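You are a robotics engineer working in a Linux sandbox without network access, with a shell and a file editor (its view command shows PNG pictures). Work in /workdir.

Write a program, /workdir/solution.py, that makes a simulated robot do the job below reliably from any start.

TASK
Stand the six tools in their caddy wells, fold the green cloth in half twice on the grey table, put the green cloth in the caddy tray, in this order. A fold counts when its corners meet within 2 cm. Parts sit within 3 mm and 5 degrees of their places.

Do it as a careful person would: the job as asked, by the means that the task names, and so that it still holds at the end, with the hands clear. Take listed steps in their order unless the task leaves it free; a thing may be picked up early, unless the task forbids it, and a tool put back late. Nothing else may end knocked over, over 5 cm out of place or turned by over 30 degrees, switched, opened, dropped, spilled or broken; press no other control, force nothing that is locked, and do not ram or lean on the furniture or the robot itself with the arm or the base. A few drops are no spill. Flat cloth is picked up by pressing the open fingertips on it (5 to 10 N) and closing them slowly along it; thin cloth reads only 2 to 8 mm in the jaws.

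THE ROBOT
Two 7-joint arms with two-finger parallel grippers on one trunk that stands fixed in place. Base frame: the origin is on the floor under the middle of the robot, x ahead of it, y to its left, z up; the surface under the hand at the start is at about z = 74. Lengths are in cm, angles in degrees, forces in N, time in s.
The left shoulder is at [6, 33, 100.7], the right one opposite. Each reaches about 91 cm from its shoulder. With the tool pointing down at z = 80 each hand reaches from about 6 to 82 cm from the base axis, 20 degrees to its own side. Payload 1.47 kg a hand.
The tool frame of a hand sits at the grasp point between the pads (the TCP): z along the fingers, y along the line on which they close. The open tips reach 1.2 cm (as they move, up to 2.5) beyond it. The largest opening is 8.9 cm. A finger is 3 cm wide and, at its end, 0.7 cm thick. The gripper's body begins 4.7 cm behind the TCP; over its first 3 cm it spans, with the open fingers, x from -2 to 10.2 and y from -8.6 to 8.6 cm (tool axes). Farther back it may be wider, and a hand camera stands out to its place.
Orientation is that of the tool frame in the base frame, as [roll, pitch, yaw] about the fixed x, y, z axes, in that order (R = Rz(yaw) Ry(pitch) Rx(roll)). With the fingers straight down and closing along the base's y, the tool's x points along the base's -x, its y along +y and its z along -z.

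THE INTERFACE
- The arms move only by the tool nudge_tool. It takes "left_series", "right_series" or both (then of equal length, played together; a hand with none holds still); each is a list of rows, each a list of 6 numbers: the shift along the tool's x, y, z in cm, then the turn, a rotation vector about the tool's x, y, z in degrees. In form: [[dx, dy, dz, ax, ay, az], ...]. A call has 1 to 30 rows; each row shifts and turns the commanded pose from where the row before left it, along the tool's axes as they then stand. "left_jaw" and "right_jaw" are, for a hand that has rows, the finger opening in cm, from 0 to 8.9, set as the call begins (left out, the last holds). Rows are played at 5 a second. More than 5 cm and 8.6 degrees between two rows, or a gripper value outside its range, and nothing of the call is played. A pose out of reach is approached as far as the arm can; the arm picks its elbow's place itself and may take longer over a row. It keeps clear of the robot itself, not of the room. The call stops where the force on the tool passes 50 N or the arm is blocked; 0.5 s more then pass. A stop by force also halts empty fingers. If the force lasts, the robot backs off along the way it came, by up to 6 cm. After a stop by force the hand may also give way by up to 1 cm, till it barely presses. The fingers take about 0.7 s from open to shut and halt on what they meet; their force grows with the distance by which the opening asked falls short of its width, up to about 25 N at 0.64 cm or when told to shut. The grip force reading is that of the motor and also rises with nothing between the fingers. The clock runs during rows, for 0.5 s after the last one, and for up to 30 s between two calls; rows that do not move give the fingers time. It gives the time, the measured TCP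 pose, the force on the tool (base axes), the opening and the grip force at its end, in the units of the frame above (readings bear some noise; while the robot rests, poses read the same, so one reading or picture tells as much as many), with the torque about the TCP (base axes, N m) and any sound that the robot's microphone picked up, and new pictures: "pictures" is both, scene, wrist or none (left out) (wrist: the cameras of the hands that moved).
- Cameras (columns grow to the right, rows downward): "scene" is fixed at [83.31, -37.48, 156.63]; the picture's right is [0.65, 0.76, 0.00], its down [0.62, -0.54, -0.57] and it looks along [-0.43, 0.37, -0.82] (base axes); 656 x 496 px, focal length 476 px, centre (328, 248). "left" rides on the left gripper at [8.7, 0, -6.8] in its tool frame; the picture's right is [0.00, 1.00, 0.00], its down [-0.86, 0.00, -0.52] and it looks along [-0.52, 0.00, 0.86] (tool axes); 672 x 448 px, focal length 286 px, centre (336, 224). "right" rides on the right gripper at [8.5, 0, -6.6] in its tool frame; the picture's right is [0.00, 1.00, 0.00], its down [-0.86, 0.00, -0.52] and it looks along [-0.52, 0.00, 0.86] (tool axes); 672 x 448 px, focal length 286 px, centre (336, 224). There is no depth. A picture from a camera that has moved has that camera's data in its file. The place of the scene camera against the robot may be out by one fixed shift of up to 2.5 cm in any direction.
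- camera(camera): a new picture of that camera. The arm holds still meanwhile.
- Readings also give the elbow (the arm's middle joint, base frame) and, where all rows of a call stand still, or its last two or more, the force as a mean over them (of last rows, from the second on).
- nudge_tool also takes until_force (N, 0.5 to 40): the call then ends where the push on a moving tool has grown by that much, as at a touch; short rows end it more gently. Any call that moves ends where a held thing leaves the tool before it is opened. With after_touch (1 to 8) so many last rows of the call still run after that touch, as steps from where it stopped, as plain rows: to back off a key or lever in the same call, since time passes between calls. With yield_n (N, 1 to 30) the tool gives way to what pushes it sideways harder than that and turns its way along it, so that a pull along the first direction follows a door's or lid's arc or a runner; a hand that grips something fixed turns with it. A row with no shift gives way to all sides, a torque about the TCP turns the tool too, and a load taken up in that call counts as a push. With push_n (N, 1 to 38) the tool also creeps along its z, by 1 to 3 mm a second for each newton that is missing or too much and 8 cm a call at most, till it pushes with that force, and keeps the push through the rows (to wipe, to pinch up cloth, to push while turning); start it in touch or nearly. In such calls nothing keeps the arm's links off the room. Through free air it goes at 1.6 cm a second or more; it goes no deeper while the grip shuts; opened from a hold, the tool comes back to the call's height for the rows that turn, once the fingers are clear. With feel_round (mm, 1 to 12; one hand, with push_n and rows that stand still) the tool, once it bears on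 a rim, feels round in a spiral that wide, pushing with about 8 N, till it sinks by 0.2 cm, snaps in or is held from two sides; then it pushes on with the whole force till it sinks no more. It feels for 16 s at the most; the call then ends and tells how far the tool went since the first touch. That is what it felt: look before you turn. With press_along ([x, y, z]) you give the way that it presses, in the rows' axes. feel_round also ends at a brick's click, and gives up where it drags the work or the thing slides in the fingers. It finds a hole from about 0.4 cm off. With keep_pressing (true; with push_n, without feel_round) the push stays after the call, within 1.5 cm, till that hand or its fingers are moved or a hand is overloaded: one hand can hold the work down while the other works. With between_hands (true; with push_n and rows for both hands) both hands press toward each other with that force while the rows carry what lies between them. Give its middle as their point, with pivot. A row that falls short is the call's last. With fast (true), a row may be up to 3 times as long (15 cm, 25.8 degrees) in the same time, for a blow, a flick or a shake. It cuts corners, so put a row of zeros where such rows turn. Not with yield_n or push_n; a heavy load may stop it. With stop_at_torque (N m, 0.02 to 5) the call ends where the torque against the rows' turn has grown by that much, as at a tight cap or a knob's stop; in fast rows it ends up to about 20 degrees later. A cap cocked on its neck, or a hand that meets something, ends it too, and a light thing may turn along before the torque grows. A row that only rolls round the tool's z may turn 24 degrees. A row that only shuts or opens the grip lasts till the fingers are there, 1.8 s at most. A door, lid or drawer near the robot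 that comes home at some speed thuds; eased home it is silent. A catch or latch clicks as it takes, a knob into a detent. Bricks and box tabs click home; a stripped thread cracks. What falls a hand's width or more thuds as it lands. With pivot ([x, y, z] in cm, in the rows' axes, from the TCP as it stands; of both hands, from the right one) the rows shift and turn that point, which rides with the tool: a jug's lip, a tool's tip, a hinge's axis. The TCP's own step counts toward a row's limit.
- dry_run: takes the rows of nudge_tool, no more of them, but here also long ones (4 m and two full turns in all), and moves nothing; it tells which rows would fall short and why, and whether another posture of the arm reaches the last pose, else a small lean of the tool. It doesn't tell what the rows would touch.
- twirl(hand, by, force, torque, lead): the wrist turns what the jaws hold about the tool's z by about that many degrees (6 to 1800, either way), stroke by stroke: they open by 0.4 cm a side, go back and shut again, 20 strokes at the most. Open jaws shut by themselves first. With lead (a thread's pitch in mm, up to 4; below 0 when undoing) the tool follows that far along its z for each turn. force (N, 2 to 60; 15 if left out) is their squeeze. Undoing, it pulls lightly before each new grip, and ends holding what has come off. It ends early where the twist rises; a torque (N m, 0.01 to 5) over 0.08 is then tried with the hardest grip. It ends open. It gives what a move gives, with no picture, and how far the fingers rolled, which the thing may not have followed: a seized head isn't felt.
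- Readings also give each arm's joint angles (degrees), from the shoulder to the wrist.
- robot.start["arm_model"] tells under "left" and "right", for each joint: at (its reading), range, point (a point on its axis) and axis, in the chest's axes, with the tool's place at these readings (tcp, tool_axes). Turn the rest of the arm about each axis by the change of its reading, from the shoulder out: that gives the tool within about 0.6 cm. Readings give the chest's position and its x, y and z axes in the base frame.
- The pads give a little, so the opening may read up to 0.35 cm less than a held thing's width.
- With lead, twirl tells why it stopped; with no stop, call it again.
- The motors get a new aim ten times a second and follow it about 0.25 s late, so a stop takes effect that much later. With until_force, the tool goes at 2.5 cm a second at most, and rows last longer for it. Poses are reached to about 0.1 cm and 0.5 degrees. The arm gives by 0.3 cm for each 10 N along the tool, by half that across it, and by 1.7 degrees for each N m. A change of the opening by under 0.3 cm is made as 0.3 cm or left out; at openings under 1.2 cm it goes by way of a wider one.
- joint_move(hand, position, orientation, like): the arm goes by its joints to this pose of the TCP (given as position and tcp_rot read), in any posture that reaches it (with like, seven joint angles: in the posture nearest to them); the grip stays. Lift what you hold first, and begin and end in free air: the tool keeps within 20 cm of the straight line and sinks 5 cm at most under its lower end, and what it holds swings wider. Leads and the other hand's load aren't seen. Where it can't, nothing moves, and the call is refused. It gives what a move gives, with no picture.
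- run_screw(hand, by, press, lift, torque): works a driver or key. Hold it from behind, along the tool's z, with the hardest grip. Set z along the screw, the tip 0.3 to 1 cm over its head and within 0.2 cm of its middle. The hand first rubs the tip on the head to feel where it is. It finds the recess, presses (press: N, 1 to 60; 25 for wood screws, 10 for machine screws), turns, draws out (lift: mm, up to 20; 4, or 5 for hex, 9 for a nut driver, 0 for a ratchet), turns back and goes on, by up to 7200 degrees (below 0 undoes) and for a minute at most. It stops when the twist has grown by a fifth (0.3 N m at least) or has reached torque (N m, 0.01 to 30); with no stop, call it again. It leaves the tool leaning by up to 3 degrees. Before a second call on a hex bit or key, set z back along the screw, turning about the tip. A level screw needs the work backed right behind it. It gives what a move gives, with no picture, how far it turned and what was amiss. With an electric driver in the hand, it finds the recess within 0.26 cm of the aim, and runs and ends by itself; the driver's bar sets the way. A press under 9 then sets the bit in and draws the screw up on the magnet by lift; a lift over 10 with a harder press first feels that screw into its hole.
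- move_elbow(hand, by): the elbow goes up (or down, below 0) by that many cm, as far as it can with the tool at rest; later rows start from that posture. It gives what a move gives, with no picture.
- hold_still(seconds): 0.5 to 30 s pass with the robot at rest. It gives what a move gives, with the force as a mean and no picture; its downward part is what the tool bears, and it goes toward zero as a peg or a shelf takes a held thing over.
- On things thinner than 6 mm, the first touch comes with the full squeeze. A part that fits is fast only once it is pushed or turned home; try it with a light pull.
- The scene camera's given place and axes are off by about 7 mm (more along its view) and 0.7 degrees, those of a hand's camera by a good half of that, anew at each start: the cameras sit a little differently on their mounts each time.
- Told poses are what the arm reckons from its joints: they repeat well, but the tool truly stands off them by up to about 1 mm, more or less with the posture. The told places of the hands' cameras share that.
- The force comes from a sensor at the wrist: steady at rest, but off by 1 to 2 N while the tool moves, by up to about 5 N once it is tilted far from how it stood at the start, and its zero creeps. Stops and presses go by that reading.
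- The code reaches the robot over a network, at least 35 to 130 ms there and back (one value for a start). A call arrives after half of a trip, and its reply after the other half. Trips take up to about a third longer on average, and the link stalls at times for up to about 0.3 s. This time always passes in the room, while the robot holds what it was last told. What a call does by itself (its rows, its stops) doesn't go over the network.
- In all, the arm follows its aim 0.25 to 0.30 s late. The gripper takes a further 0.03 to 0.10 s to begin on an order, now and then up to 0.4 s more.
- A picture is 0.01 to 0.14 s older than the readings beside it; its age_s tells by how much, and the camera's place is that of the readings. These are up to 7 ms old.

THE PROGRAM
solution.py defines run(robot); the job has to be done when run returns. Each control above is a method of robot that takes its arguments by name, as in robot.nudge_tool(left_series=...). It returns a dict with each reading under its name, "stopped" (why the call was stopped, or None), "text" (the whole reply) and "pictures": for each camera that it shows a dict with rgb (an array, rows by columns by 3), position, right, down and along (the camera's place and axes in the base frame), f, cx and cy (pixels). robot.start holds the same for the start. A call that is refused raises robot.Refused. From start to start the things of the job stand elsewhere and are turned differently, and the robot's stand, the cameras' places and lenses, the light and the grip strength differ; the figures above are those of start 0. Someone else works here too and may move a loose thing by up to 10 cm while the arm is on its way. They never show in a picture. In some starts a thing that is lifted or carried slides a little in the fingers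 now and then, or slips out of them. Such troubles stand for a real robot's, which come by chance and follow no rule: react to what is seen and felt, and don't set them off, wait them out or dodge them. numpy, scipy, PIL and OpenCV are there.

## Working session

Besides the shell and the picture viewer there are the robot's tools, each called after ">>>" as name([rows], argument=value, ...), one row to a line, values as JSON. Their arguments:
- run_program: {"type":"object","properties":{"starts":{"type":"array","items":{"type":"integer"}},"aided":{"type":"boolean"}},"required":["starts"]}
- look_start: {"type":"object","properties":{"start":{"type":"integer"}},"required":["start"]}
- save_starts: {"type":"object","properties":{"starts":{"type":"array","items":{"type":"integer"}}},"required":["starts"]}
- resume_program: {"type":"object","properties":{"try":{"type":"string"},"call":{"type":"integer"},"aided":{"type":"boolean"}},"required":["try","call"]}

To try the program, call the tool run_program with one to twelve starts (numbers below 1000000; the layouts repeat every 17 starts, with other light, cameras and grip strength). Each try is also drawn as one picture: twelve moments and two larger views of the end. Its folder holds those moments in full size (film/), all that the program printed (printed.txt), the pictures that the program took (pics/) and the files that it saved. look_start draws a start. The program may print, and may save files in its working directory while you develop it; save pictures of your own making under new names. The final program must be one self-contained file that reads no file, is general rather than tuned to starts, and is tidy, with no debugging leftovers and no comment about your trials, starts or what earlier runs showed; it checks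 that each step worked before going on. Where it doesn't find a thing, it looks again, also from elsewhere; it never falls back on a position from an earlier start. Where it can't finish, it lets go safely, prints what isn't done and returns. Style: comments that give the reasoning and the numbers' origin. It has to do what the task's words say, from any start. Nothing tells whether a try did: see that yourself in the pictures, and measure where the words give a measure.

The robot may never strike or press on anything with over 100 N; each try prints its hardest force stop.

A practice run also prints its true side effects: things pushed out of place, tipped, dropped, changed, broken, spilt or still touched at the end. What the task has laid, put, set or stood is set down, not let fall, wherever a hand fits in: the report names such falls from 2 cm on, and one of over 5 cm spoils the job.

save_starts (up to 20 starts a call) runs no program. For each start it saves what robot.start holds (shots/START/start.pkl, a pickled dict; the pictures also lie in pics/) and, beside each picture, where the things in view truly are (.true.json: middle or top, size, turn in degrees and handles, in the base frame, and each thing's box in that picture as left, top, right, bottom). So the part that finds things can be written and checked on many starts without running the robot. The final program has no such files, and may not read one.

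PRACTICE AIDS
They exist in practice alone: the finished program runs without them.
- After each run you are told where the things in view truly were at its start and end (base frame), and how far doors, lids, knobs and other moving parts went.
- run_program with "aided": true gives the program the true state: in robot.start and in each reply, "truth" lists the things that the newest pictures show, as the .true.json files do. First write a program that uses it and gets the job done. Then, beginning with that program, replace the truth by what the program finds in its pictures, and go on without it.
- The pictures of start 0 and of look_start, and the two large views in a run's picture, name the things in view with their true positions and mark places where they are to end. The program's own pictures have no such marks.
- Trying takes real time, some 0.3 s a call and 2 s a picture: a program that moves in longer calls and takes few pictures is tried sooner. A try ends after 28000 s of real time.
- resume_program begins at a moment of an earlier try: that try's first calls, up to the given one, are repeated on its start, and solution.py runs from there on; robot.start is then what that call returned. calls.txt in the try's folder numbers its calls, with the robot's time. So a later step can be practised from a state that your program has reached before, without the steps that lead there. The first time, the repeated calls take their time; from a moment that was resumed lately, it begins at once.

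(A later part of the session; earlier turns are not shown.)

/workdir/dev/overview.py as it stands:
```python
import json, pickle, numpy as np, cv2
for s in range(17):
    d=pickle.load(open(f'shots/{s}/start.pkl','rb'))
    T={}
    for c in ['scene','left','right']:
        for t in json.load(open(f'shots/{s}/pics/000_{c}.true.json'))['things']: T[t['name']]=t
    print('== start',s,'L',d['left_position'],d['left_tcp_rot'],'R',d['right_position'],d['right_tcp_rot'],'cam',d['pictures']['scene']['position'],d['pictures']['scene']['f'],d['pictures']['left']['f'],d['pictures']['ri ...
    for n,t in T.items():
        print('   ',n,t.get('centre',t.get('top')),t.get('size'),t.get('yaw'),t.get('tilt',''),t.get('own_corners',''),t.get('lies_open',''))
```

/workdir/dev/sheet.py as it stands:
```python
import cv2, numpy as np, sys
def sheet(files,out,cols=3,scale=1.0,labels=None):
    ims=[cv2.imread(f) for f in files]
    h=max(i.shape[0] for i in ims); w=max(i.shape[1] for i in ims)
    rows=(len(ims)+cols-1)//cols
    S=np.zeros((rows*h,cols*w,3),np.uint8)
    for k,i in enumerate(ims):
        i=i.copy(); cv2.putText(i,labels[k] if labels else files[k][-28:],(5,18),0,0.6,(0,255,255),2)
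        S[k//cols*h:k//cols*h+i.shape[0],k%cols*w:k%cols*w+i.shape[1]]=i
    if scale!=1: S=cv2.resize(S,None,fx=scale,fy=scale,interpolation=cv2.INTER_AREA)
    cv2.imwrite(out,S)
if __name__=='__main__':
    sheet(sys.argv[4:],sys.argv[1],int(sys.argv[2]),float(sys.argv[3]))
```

View /workdir/viz/a.png

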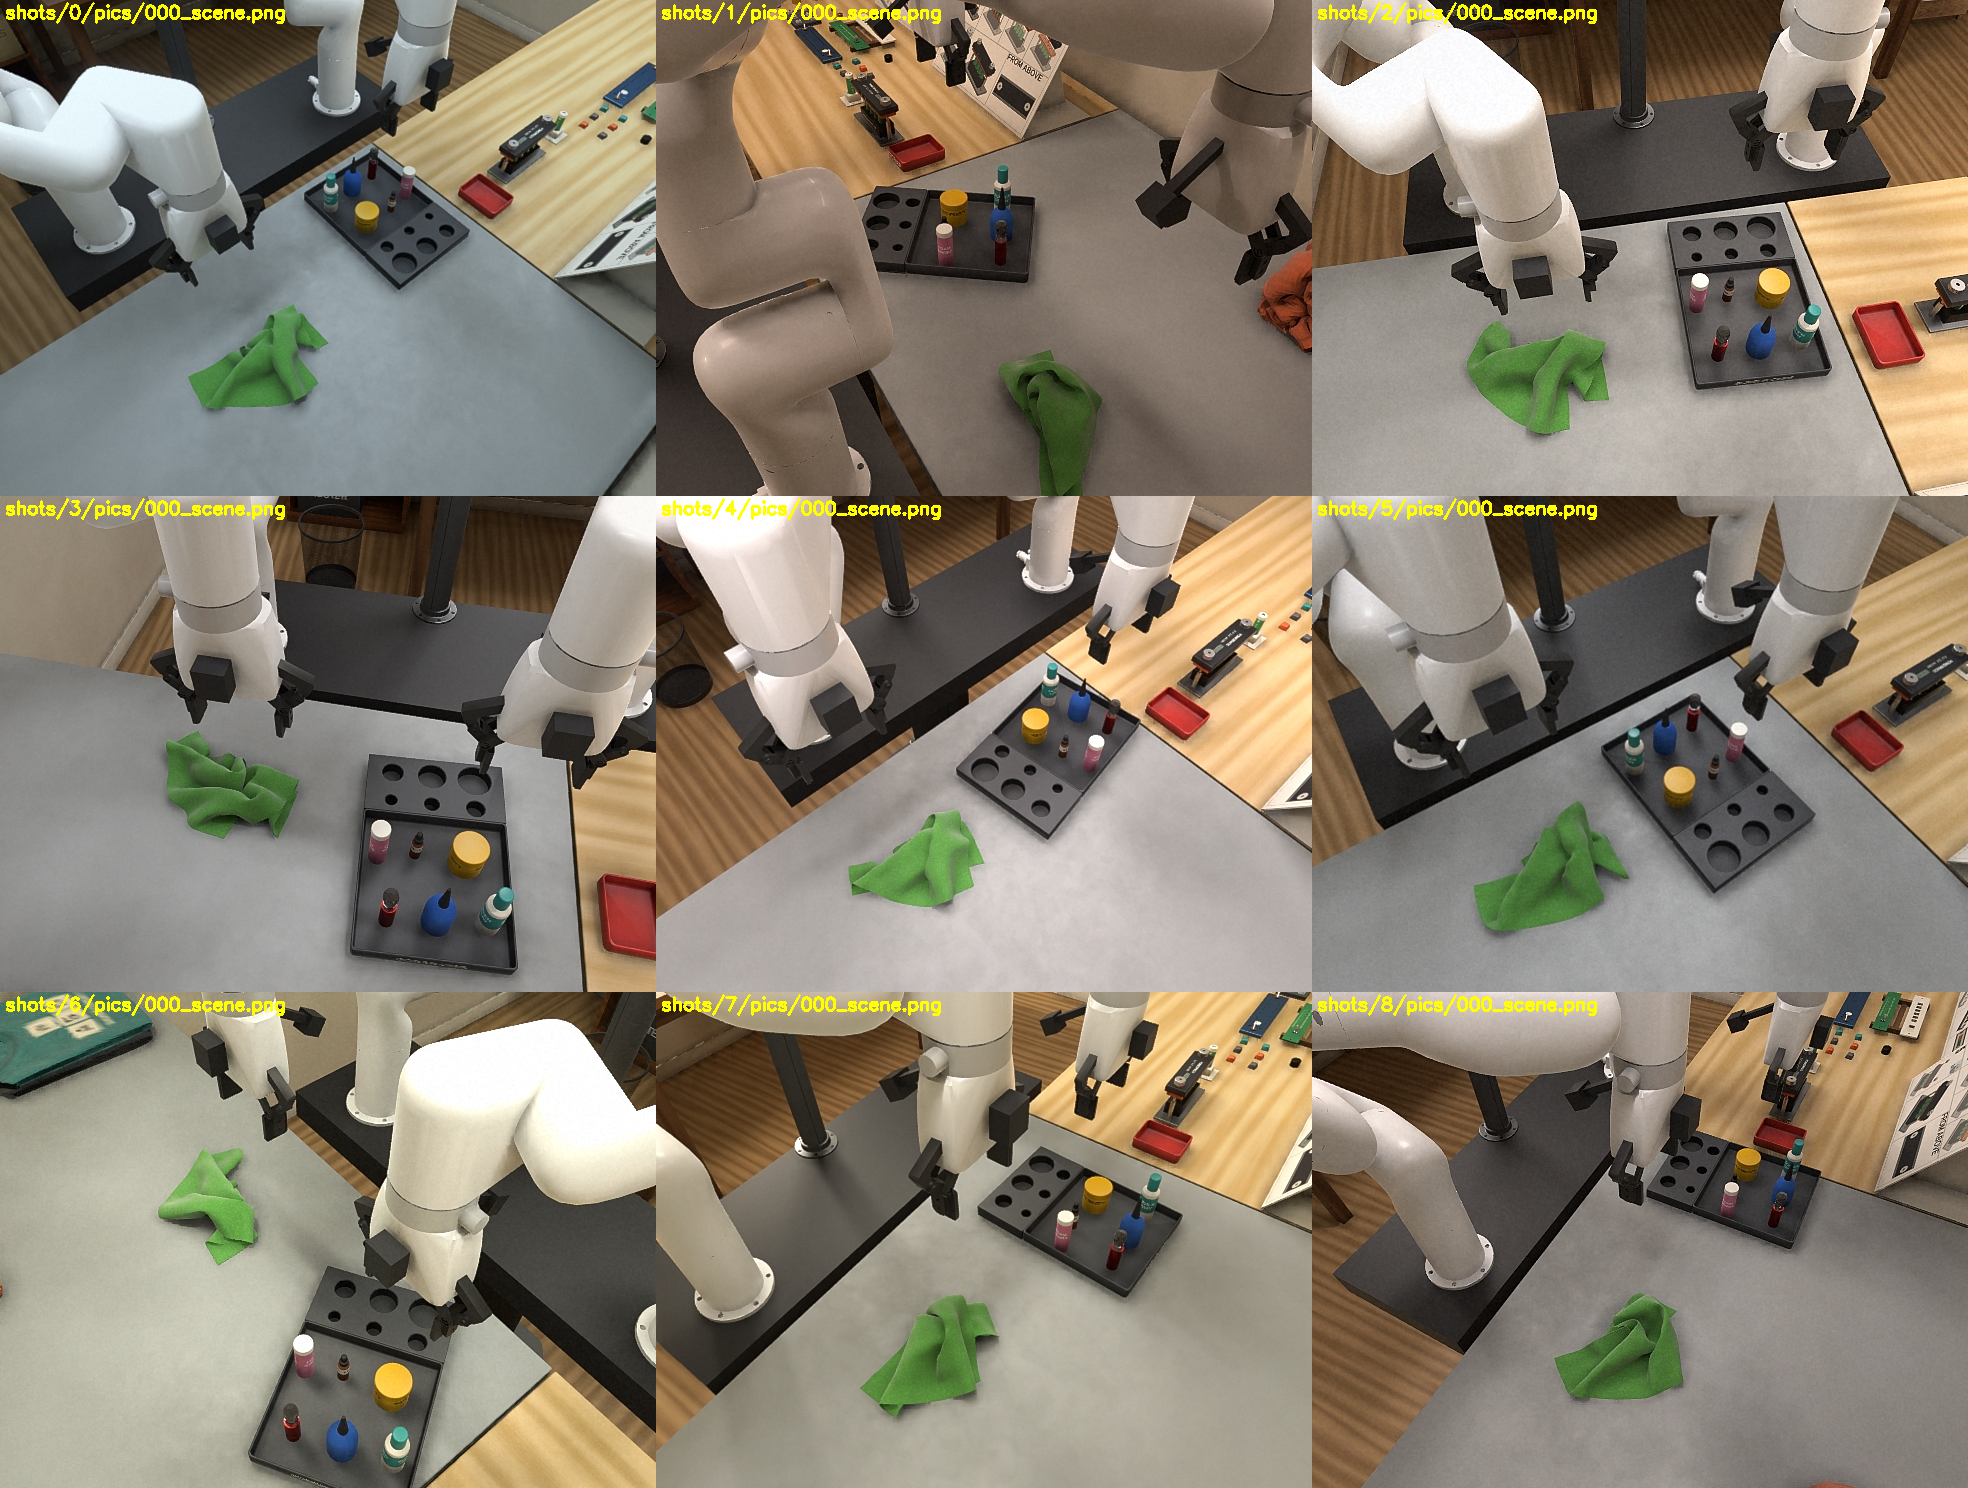

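View /workdir/viz/b.png

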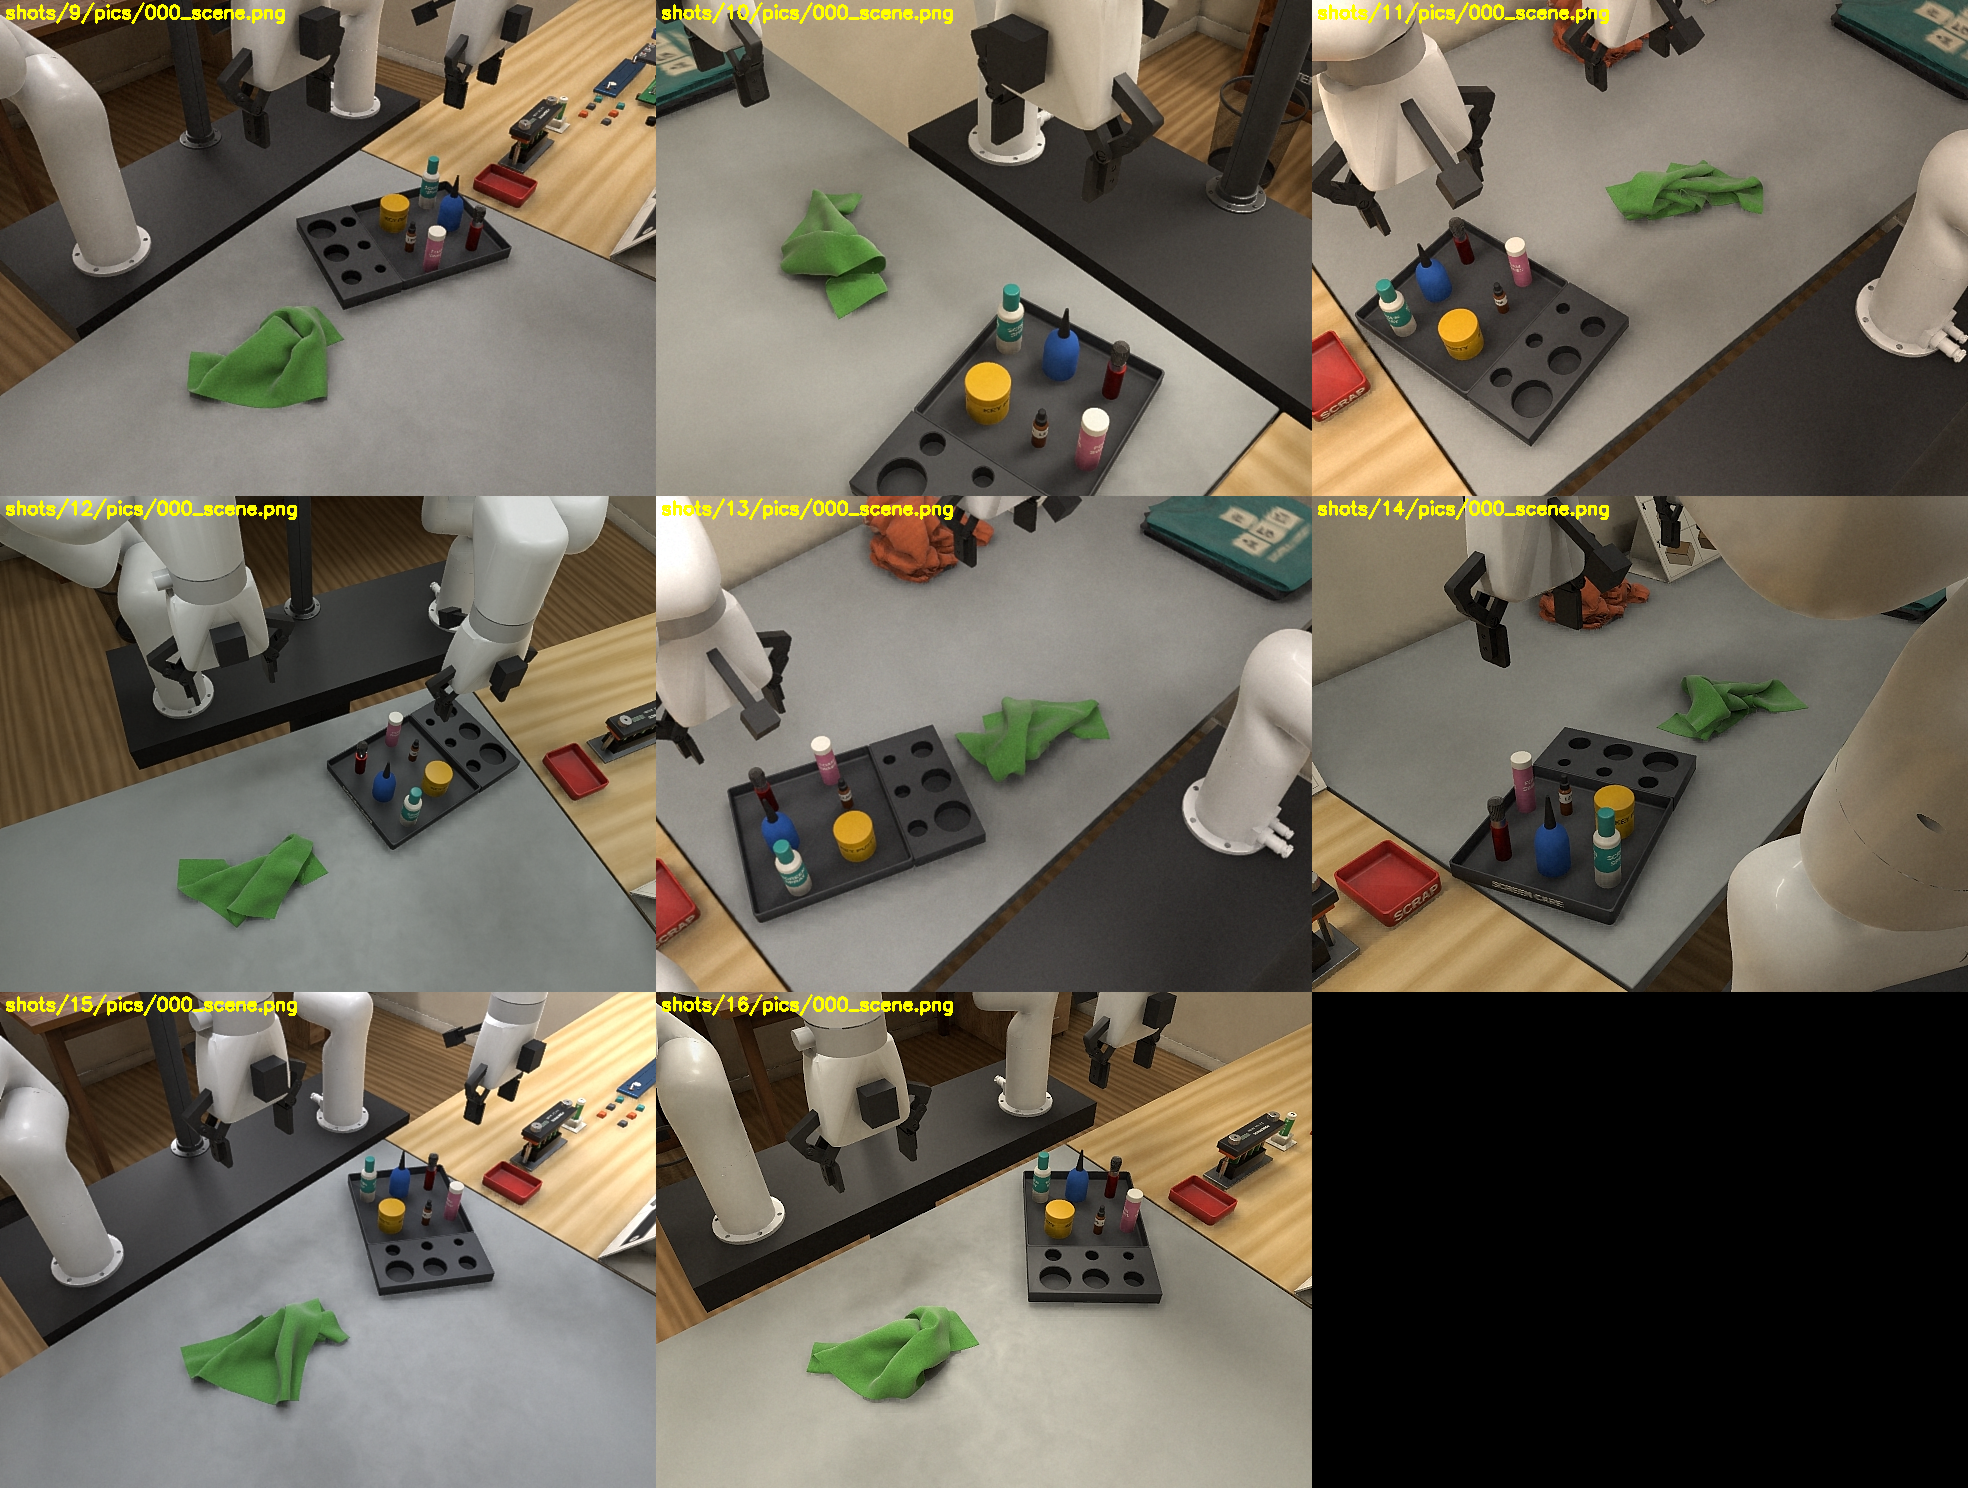

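```bash
cd /workdir; python3 dev/sheet.py viz/a.png 3 0.9 shots/{1,2,3,4,5,6,9,12,14}/pics/000_left.png; python3 dev/sheet.py viz/b.png 3 0.9 shots/{1,2,3,4,5,6,9,12,14}/pics/000_right.png; python3 dev/overview.py | grep -E "^    " | awk -F'[' '{print $1}' | sort | uniq -c
```

```text
     17     air blower 
     14     battery cell 
     17     caddy tray 
     16     cell frame 
     17     cleaning caddy 
     16     contact lid 
     17     green cloth 
     17     grey table 
     17     lens fluid bottle 
      1     orange t-shirt 
      6     powerpack base 
     17     putty pot 
     17     red lens brush 
      6     scorched cell 
     17     scrap tray 
     17     screen spray 
     17     swab tube 
     17     thumb nut 
```

View /workdir/viz/a.png

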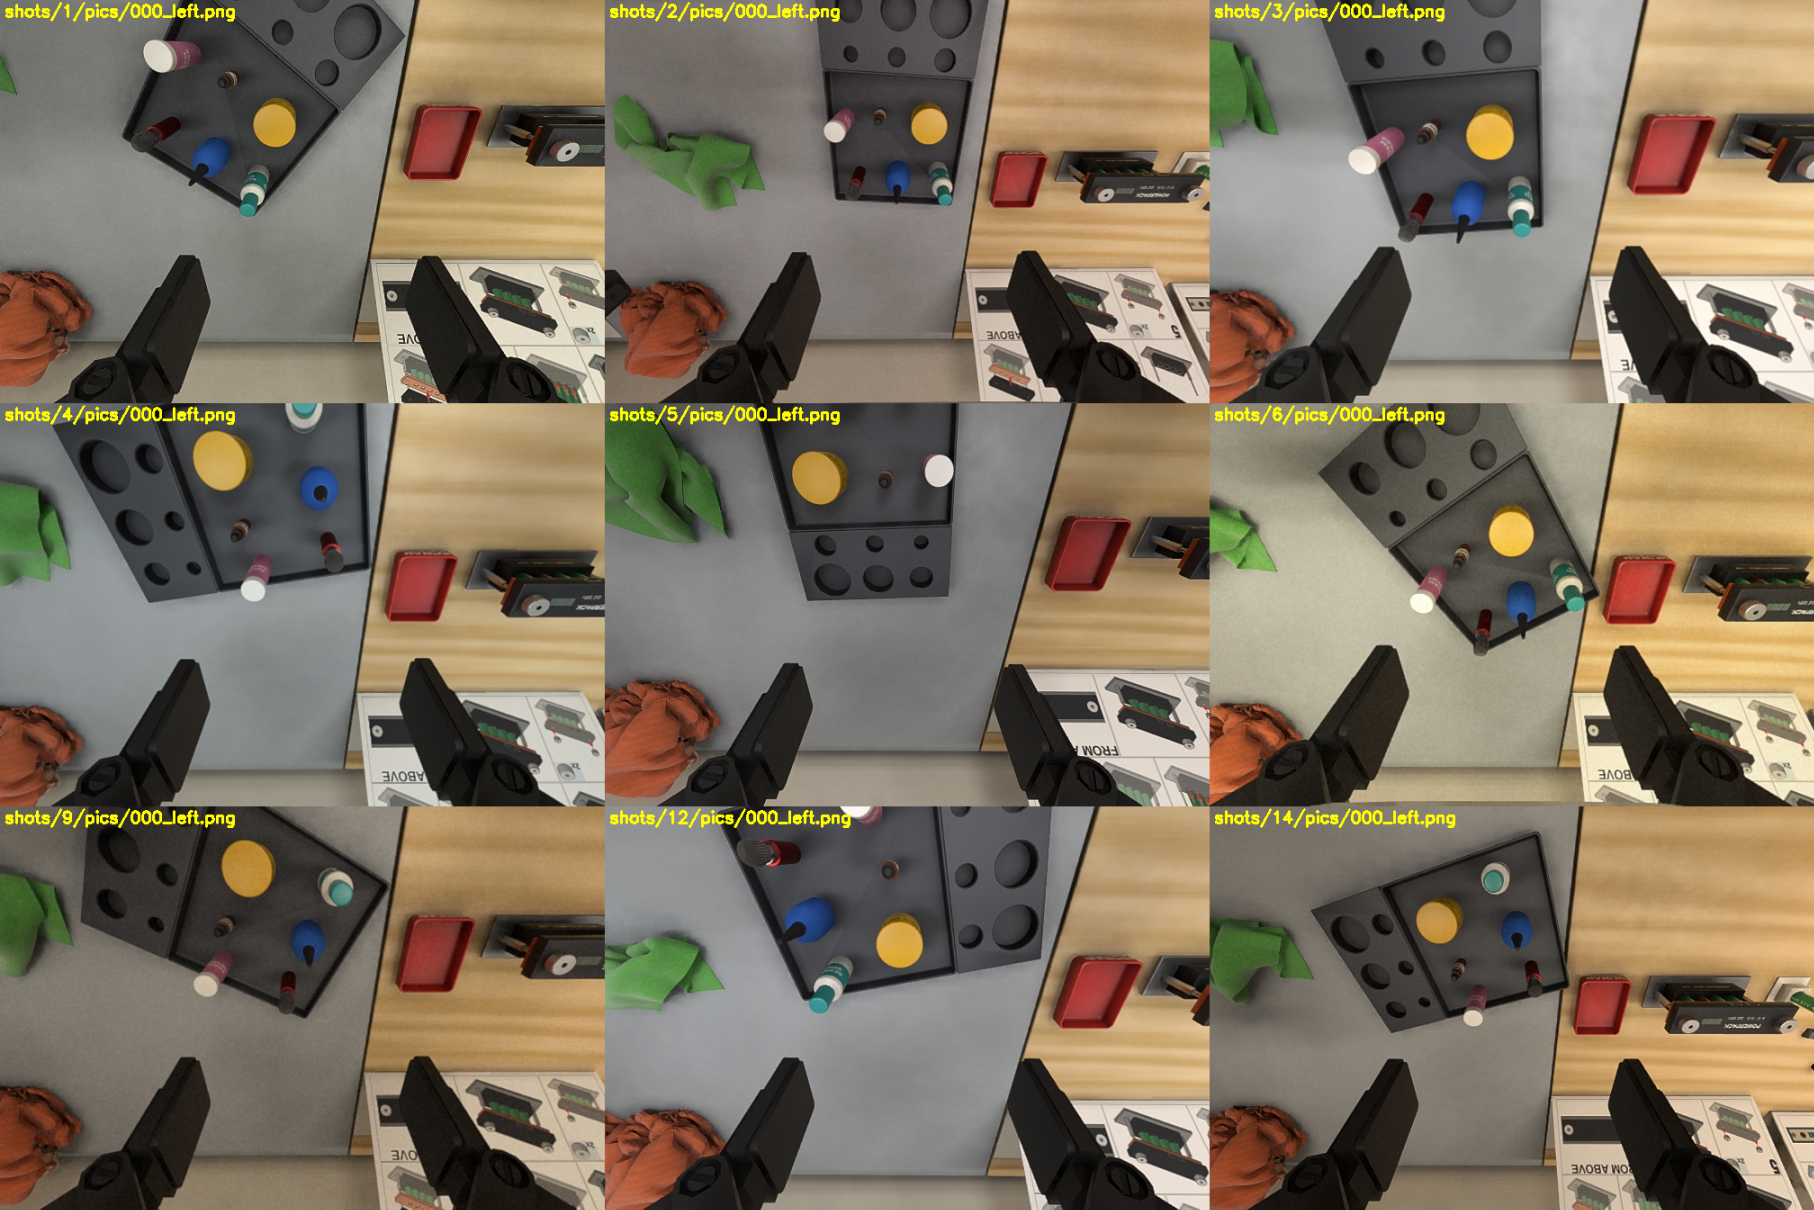

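View /workdir/viz/b.png

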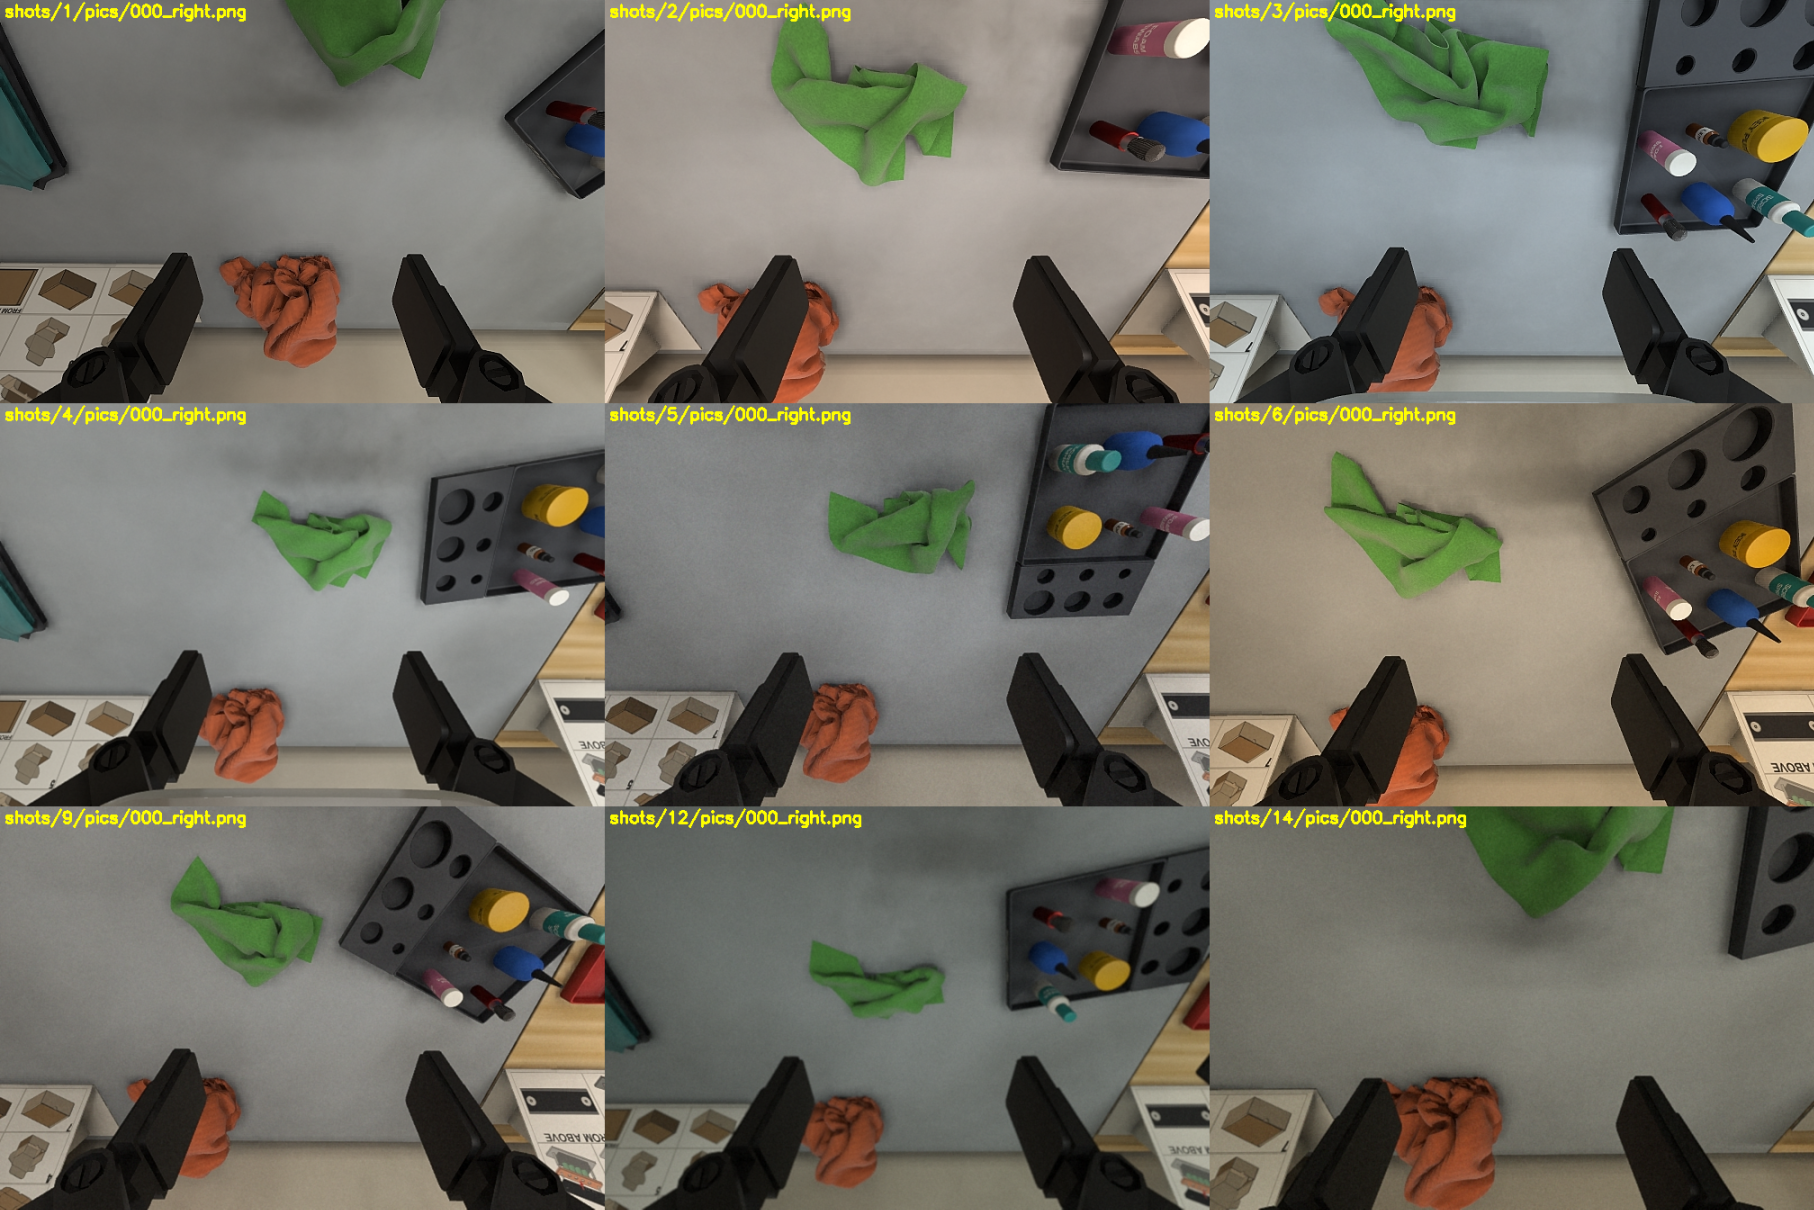

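>>> look_start(start=3)

```text
time_s: 0.0
left_position: [44.99, 10.96, 99.21]
left_tcp_rot: [-180.0, 0.0, -179.9]
left_force: [0.0, 0.0, 0.0]
left_ft_torque: [0.0, 0.0, 0.0]
left_finger_gap: 8.88
left_grip_force: 0.1
left_joint angles: [26.9, -5.0, 2.5, 118.3, 0.2, 66.7, -150.6]
left_elbow: [8.31, 31.59, 130.29]
right_position: [44.82, -20.96, 99.59]
right_tcp_rot: [-179.9, -0.1, -180.0]
right_force: [0.0, 0.0, 0.0]
right_ft_torque: [0.0, 0.0, 0.0]
right_finger_gap: 8.88
right_grip_force: 0.0
right_joint angles: [90.5, -32.1, -61.3, 124.3, -29.0, 74.7, -138.2]
right_elbow: [10.71, -46.4, 126.9]
chest position: [-0.0, 0.02, 100.72]
chest axes: [[1.0, 0.0004, 0.0], [-0.0004, 1.0, 0.0], [0.0, 0.0, 1.0]]
pictures: runs/002_start3/pics/000_scene.png, runs/002_start3/pics/000_right.png, runs/002_start3/pics/000_left.png
```

View /workdir/runs/002_start3/pics/000_scene.png

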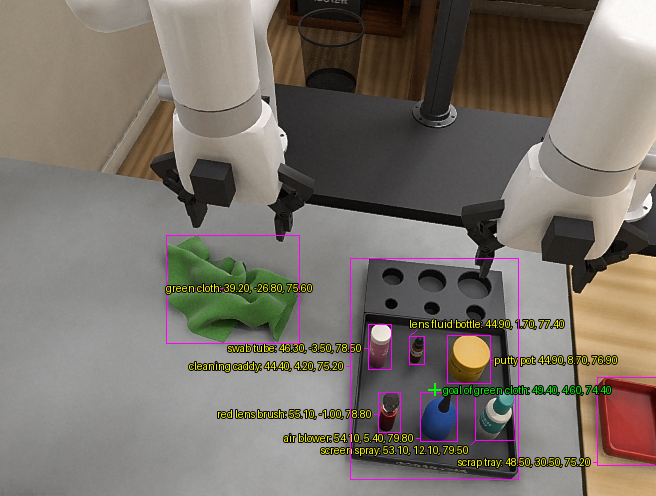

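```bash
cd /workdir; cat > dev/base0.py <<'E'
import numpy as np, cv2, time, pickle
from scipy.spatial.transform import Rotation as Rot, Slerp

def down(yaw=0.0, tilt=0.0, lean_dir=None):
    R = Rot.from_euler('z', yaw, degrees=True).as_matrix() @ np.diag([-1.0, 1.0, -1.0])
    if tilt:
        a = np.radians(lean_dir)
        R = Rot.from_rotvec(np.radians(tilt) * np.array([np.sin(a), -np.cos(a), 0])).as_matrix() @ R
    return R

class Rig:
    def __init__(s, robot):
        s.robot = robot; s.last = robot.start; s.n = 0; s.log=[]
    def pos(s, h): return np.array(s.last[h + '_position'], float)
    def rot(s, h): return Rot.from_euler('xyz', s.last[h + '_tcp_rot'], degrees=True).as_matrix()
    def rows(s, h, way, counts):
        p, R = s.pos(h), s.rot(h); out = []
        for (p1, R1), n in zip(way, counts):
            p1 = np.array(p1, float); R1 = R if R1 is None else R1
            rv = Rot.from_matrix(R.T @ R1).as_rotvec() / n
            d = (p1 - p) / n
            for k in range(n):
                out.append([float(v) for v in np.r_[R.T @ d, np.degrees(rv)]])
                R = R @ Rot.from_rotvec(rv).as_matrix()
            p = p1
        return out
    def counts(s, h, way, step, turn):
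        p, R = s.pos(h), s.rot(h); out = []
        for p1, R1 in way:
            p1 = np.array(p1, float); R1 = R if R1 is None else R1
            a = np.degrees(Rot.from_matrix(R.T @ R1).magnitude())
            out.append(max(1, int(np.ceil(max(np.linalg.norm(p1 - p) / step, a / turn)))))
            p, R = p1, R1
        return out
    def go(s, step=4.0, turn=8.0, pictures=None, jaw=None, **kw):
        ways = {h: kw.pop(h) for h in ('left', 'right') if h in kw}
        c = np.max([s.counts(h, w, step, turn) for h, w in ways.items()], axis=0)
        rows = {h: s.rows(h, w, c) for h, w in ways.items()}
        N = int(c.sum())
        for i in range(0, N, 30):
            a = {h + '_series': r[i:i + 30] for h, r in rows.items()}
            if jaw is not None:
                for h in rows: a[h + '_jaw'] = jaw
            if pictures and i + 30 >= N: a['pictures'] = pictures
            s.call('nudge_tool', **a, **kw)
            if s.last['stopped']: break
        return s.last
    def still(s, hands, n=1, jaw=None, **kw):
        a = {}
        for h in hands.split():
            a[h + '_series'] = [[0] * 6] * n
            if jaw is not None: a[h + '_jaw'] = jaw
        return s.call('nudge_tool', **a, **kw)
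    def call(s, name, **a):
        t = time.time()
        r = getattr(s.robot, name)(**a)
        s.n += 1
        if 'left_position' in r: s.last = r
        hs = [h for h in ('left', 'right') if h + '_series' in a or a.get('hand') == h]
        print(s.n, name, 'wall %.1f' % (time.time() - t), 't', r.get('time_s'), r.get('stopped'),
              *[(h[0], r.get(h + '_position'), r.get(h + '_tcp_rot'), 'F', r.get(h + '_force'), 'gap', r.get(h + '_finger_gap'), r.get(h+'_grip_force')) for h in hs])
        if r.get('pictures'):
            pickle.dump(r, open('r%03d.pkl' % s.n, 'wb'))
        return r
    def truth(s, name, r=None):
        for t in (r or s.last).get('truth', []):
            if t['name'] == name: return t
E
cat > dev/p1.py <<'E'
def run(robot):
    import os
    print(os.getcwd(), os.listdir('.'))
    print([k for k in dir(robot)])
    g = Rig(robot)
    print(type(robot.start.get('truth')), robot.start.get('truth'))
    cad = g.truth('cleaning caddy'); tray = g.truth('caddy tray')
    c = np.array(cad['centre']); t = np.array(tray['top'])
    u = (c - t); u[2] = 0; u /= np.linalg.norm(u)
    w = c + 10 * u
    r = robot.dry_run(left_series=[[0, -60, 20, 0, 0, 0]]); print({k: v for k, v in r.items()})
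    r = robot.dry_run(left_series=[[0, 0, 0, 0, 0, 90]]); print({k: v for k, v in r.items()})
    r = robot.dry_run(left_series=[[0, 0, 0, 0, 0, -90]]); print({k: v for k, v in r.items()})
    r = g.go(left=[([w[0], w[1], 90], down(0))], pictures='both'); print(r['text']); print(r.keys())
    r = g.go(left=[([w[0], w[1], 82], down(0))], pictures='wrist')
    for jaw in (6, 4, 2, 0):
        g.still('left', 2, jaw=jaw, pictures='wrist')
    r = g.call('camera', camera='left'); print(r.keys(), r['text'])
    r = g.go(left=[([w[0], w[1], 95], down(0))], jaw=8.9)
    # table touch with different openings
    for jaw in (8.9, 6, 4, 2, 0):
        g.go(right=[([58, -40, 79], down(0))], jaw=jaw)
        g.go(right=[([58, -40, 73], down(0))], step=0.3, until_force=3)
        g.still('right', 2)
    g.go(right=[([58, -40, 90], down(0))], jaw=8.9, pictures='both')
E
cat dev/base0.py dev/p1.py > solution.py
```

```text
(no output)
```

>>> run_program(starts=[0], aided=true)

```text
start 0: the program ran to its end; ended at 39 s after 27 calls; force stops 0; side effects: none; picture: runs/003_start0/film.png
truly, at the start (base frame, cm): putty pot middle [41.5, 10.2, 76.9], turned -91.0 degrees; lens fluid bottle middle [42.1, 17.2, 77.4], turned -91.0 degrees; air blower middle [32.6, 14.3, 79.8], turned -91.0 degrees; red lens brush middle [32.2, 20.8, 78.8], turned -91.0 degrees; screen spray middle [33.0, 7.6, 79.5], turned -91.0 degrees; swab tube middle [41.2, 22.5, 78.5], turned -91.0 degrees; green cloth middle [52.0, -23.1, 75.6], its own corners [[56.9, -13.6, 74.1], [49.6, -18.9, 74.1], [45.6, -36.6, 74.1], [61.5, -19.9, 74.1]], 27% lying open; grey table top [63.5, -37.2, 74.0], turned -90.0 degrees; caddy tray top [37.4, 14.8, 74.4], turned -91.0 degrees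; cleaning caddy middle [42.4, 14.7, 75.2], turned -91.0 degrees; thumb nut middle [51.3, 44.2, 83.6], turned -90.0 degrees; scrap tray middle [53.5, 35.5, 75.2], turned -90.0 degrees; battery cell middle [51.3, 47.1, 78.1], turned -90.0 degrees; contact lid middle [51.3, 50.5, 82.2], turned -90.0 degrees; cell frame middle [51.3, 50.5, 81.0], turned -90.0 degrees; scorched cell middle [51.3, 49.4, 78.1], turned -90.0 degrees
truly, at the end (base frame, cm): putty pot middle [41.5, 10.2, 76.9], turned -91.0 degrees; lens fluid bottle middle [42.1, 17.2, 77.4], turned -91.0 degrees; air blower middle [32.6, 14.3, 79.8], turned -91.0 degrees; red lens brush middle [32.2, 20.8, 78.8], turned -91.0 degrees; screen spray middle [33.0, 7.6, 79.5], turned -91.0 degrees; swab tube middle [41.2, 22.5, 78.5], turned -91.0 degrees; green cloth middle [52.0, -23.1, 75.6], its own corners [[56.9, -13.6, 74.1], [49.6, -18.9, 74.1], [45.6, -36.6, 74.1], [61.5, -19.9, 74.1]], 27% lying open; grey table top [63.5, -37.2, 74.0], turned -90.0 degrees; cleaning caddy middle [42.4, 14.7, 75.2], turned -91.0 degrees; scrap tray middle [53.5, 35.5, 75.2], turned -90.0 degrees; thumb nut middle [51.3, 44.2, 83.6], turned -90.0 degrees; orange t-shirt middle [88.7, -37.9, 78.4], its own corners (two of the hem, then the upper outer ends) [[79.3, -38.7, 74.3], [89.7, -36.1, 74.2], [80.6, -50.8, 75.2], [81.8, -32.0, 74.1]], the middle of its top edge [99.7, -41.1, 74.5], 12% lying open; contact lid middle [51.3, 50.5, 82.2], turned -90.0 degrees; powerpack base middle [51.3, 50.5, 79.0], turned -90.0 degrees; thumb nut middle [51.3, 56.8, 83.6], turned -90.0 degrees
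.0, 0.0, -179.9], 'F', [0.1, -0.2, 0.3], 'gap', 8.87, 0.7)
11 nudge_tool wall 1.1 t 16.9 None ('r', [57.95, -40.03, 75.23], [180.0, 0.0, -179.9], 'F', [0.1, 0.1, 0.2], 'gap', 8.87, 0.1)
12 nudge_tool wall 1.2 t 18.3 None ('r', [57.99, -39.94, 78.97], [-179.9, 0.2, -180.0], 'F', [0.1, -0.2, -0.1], 'gap', 5.97, 0.1)
13 nudge_tool wall 2.7 t 21.2 stopped in row 12 (right hand): the force on the tool changed by as much as was asked; the commanded pose now lies on the row's line, as far along as the tool got ('r', [58.02, -39.99, 76.11], [-180.0, 0.1, -180.0], 'F', [-0.1, -0.3, 0.5], 'gap', 5.97, 0.0)
14 nudge_tool wall 0.8 t 22.3 None ('r', [58.03, -39.98, 76.11], [-180.0, 0.1, -180.0], 'F', [-0.3, -0.3, 0.4], 'gap', 5.97, 0.1)
15 nudge_tool wall 1.2 t 23.7 None ('r', [58.01, -39.97, 79.0], [-180.0, 0.1, -180.0], 'F', [0.2, -0.1, -0.1], 'gap', 3.96, 0.1)
16 nudge_tool wall 2.6 t 26.6 stopped in row 11 (right hand): the force on the tool changed by as much as was asked; the commanded pose now lies on the row's line, as far along as the tool got ('r', [58.01, -40.01, 76.41], [-180.0, 0.1, -180.0], 'F', [-0.1, -0.6, 0.3], 'gap', 3.96, 0.0)
17 nudge_tool wall 0.7 t 27.6 None ('r', [58.01, -40.01, 76.41], [-180.0, 0.1, -180.0], 'F', [0.1, -0.2, 0.2], 'gap', 3.96, 0.1)
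18 nudge_tool wall 0.7 t 28.5 None ('r', [57.91, -40.02, 78.95], [-179.8, -0.4, 179.8], 'F', [0.1, -0.5, -0.1], 'gap', 1.96, 0.2)
19 nudge_tool wall 2.1 t 31.2 stopped in row 10 (right hand): the force on the tool changed by as much as was asked; the commanded pose now lies on the row's line, as far along as the tool got ('r', [58.04, -39.97, 76.53], [179.8, -0.1, 179.9], 'F', [0.2, -0.2, 0.2], 'gap', 1.96, 0.2)
20 nudge_tool wall 1.6 t 32.2 None ('r', [58.05, -39.96, 76.53], [179.7, -0.1, 179.9], 'F', [-0.1, -0.1, 0.0], 'gap', 1.96, 0.0)
21 nudge_tool wall 1.3 t 33.7 None ('r', [57.94, -39.99, 78.97], [-179.9, 0.2, 179.9], 'F', [0.1, -0.2, -0.1], 'gap', 0.0, 19.7)
22 nudge_tool wall 2.6 t 36.4 stopped in row 11 (right hand): the force on the tool changed by as much as was asked; the commanded pose now lies on the row's line, as far along as the tool got ('r', [57.97, -40.03, 76.44], [180.0, 0.2, 179.9], 'F', [-0.3, -0.2, 0.6], 'gap', 0.0, 20.6)
23 nudge_tool wall 1.8 t 37.5 None ('r', [57.97, -40.03, 76.44], [180.0, 0.2, 179.9], 'F', [-0.1, -0.2, 0.2], 'gap', 0.0, 20.2)
24 nudge_tool wall 2.6 t 39.0 None ('r', [58.09, -40.04, 89.97], [-179.9, -0.1, -179.8], 'F', [-0.1, -0.5, -0.1], 'gap', 8.84, 0.1)
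```

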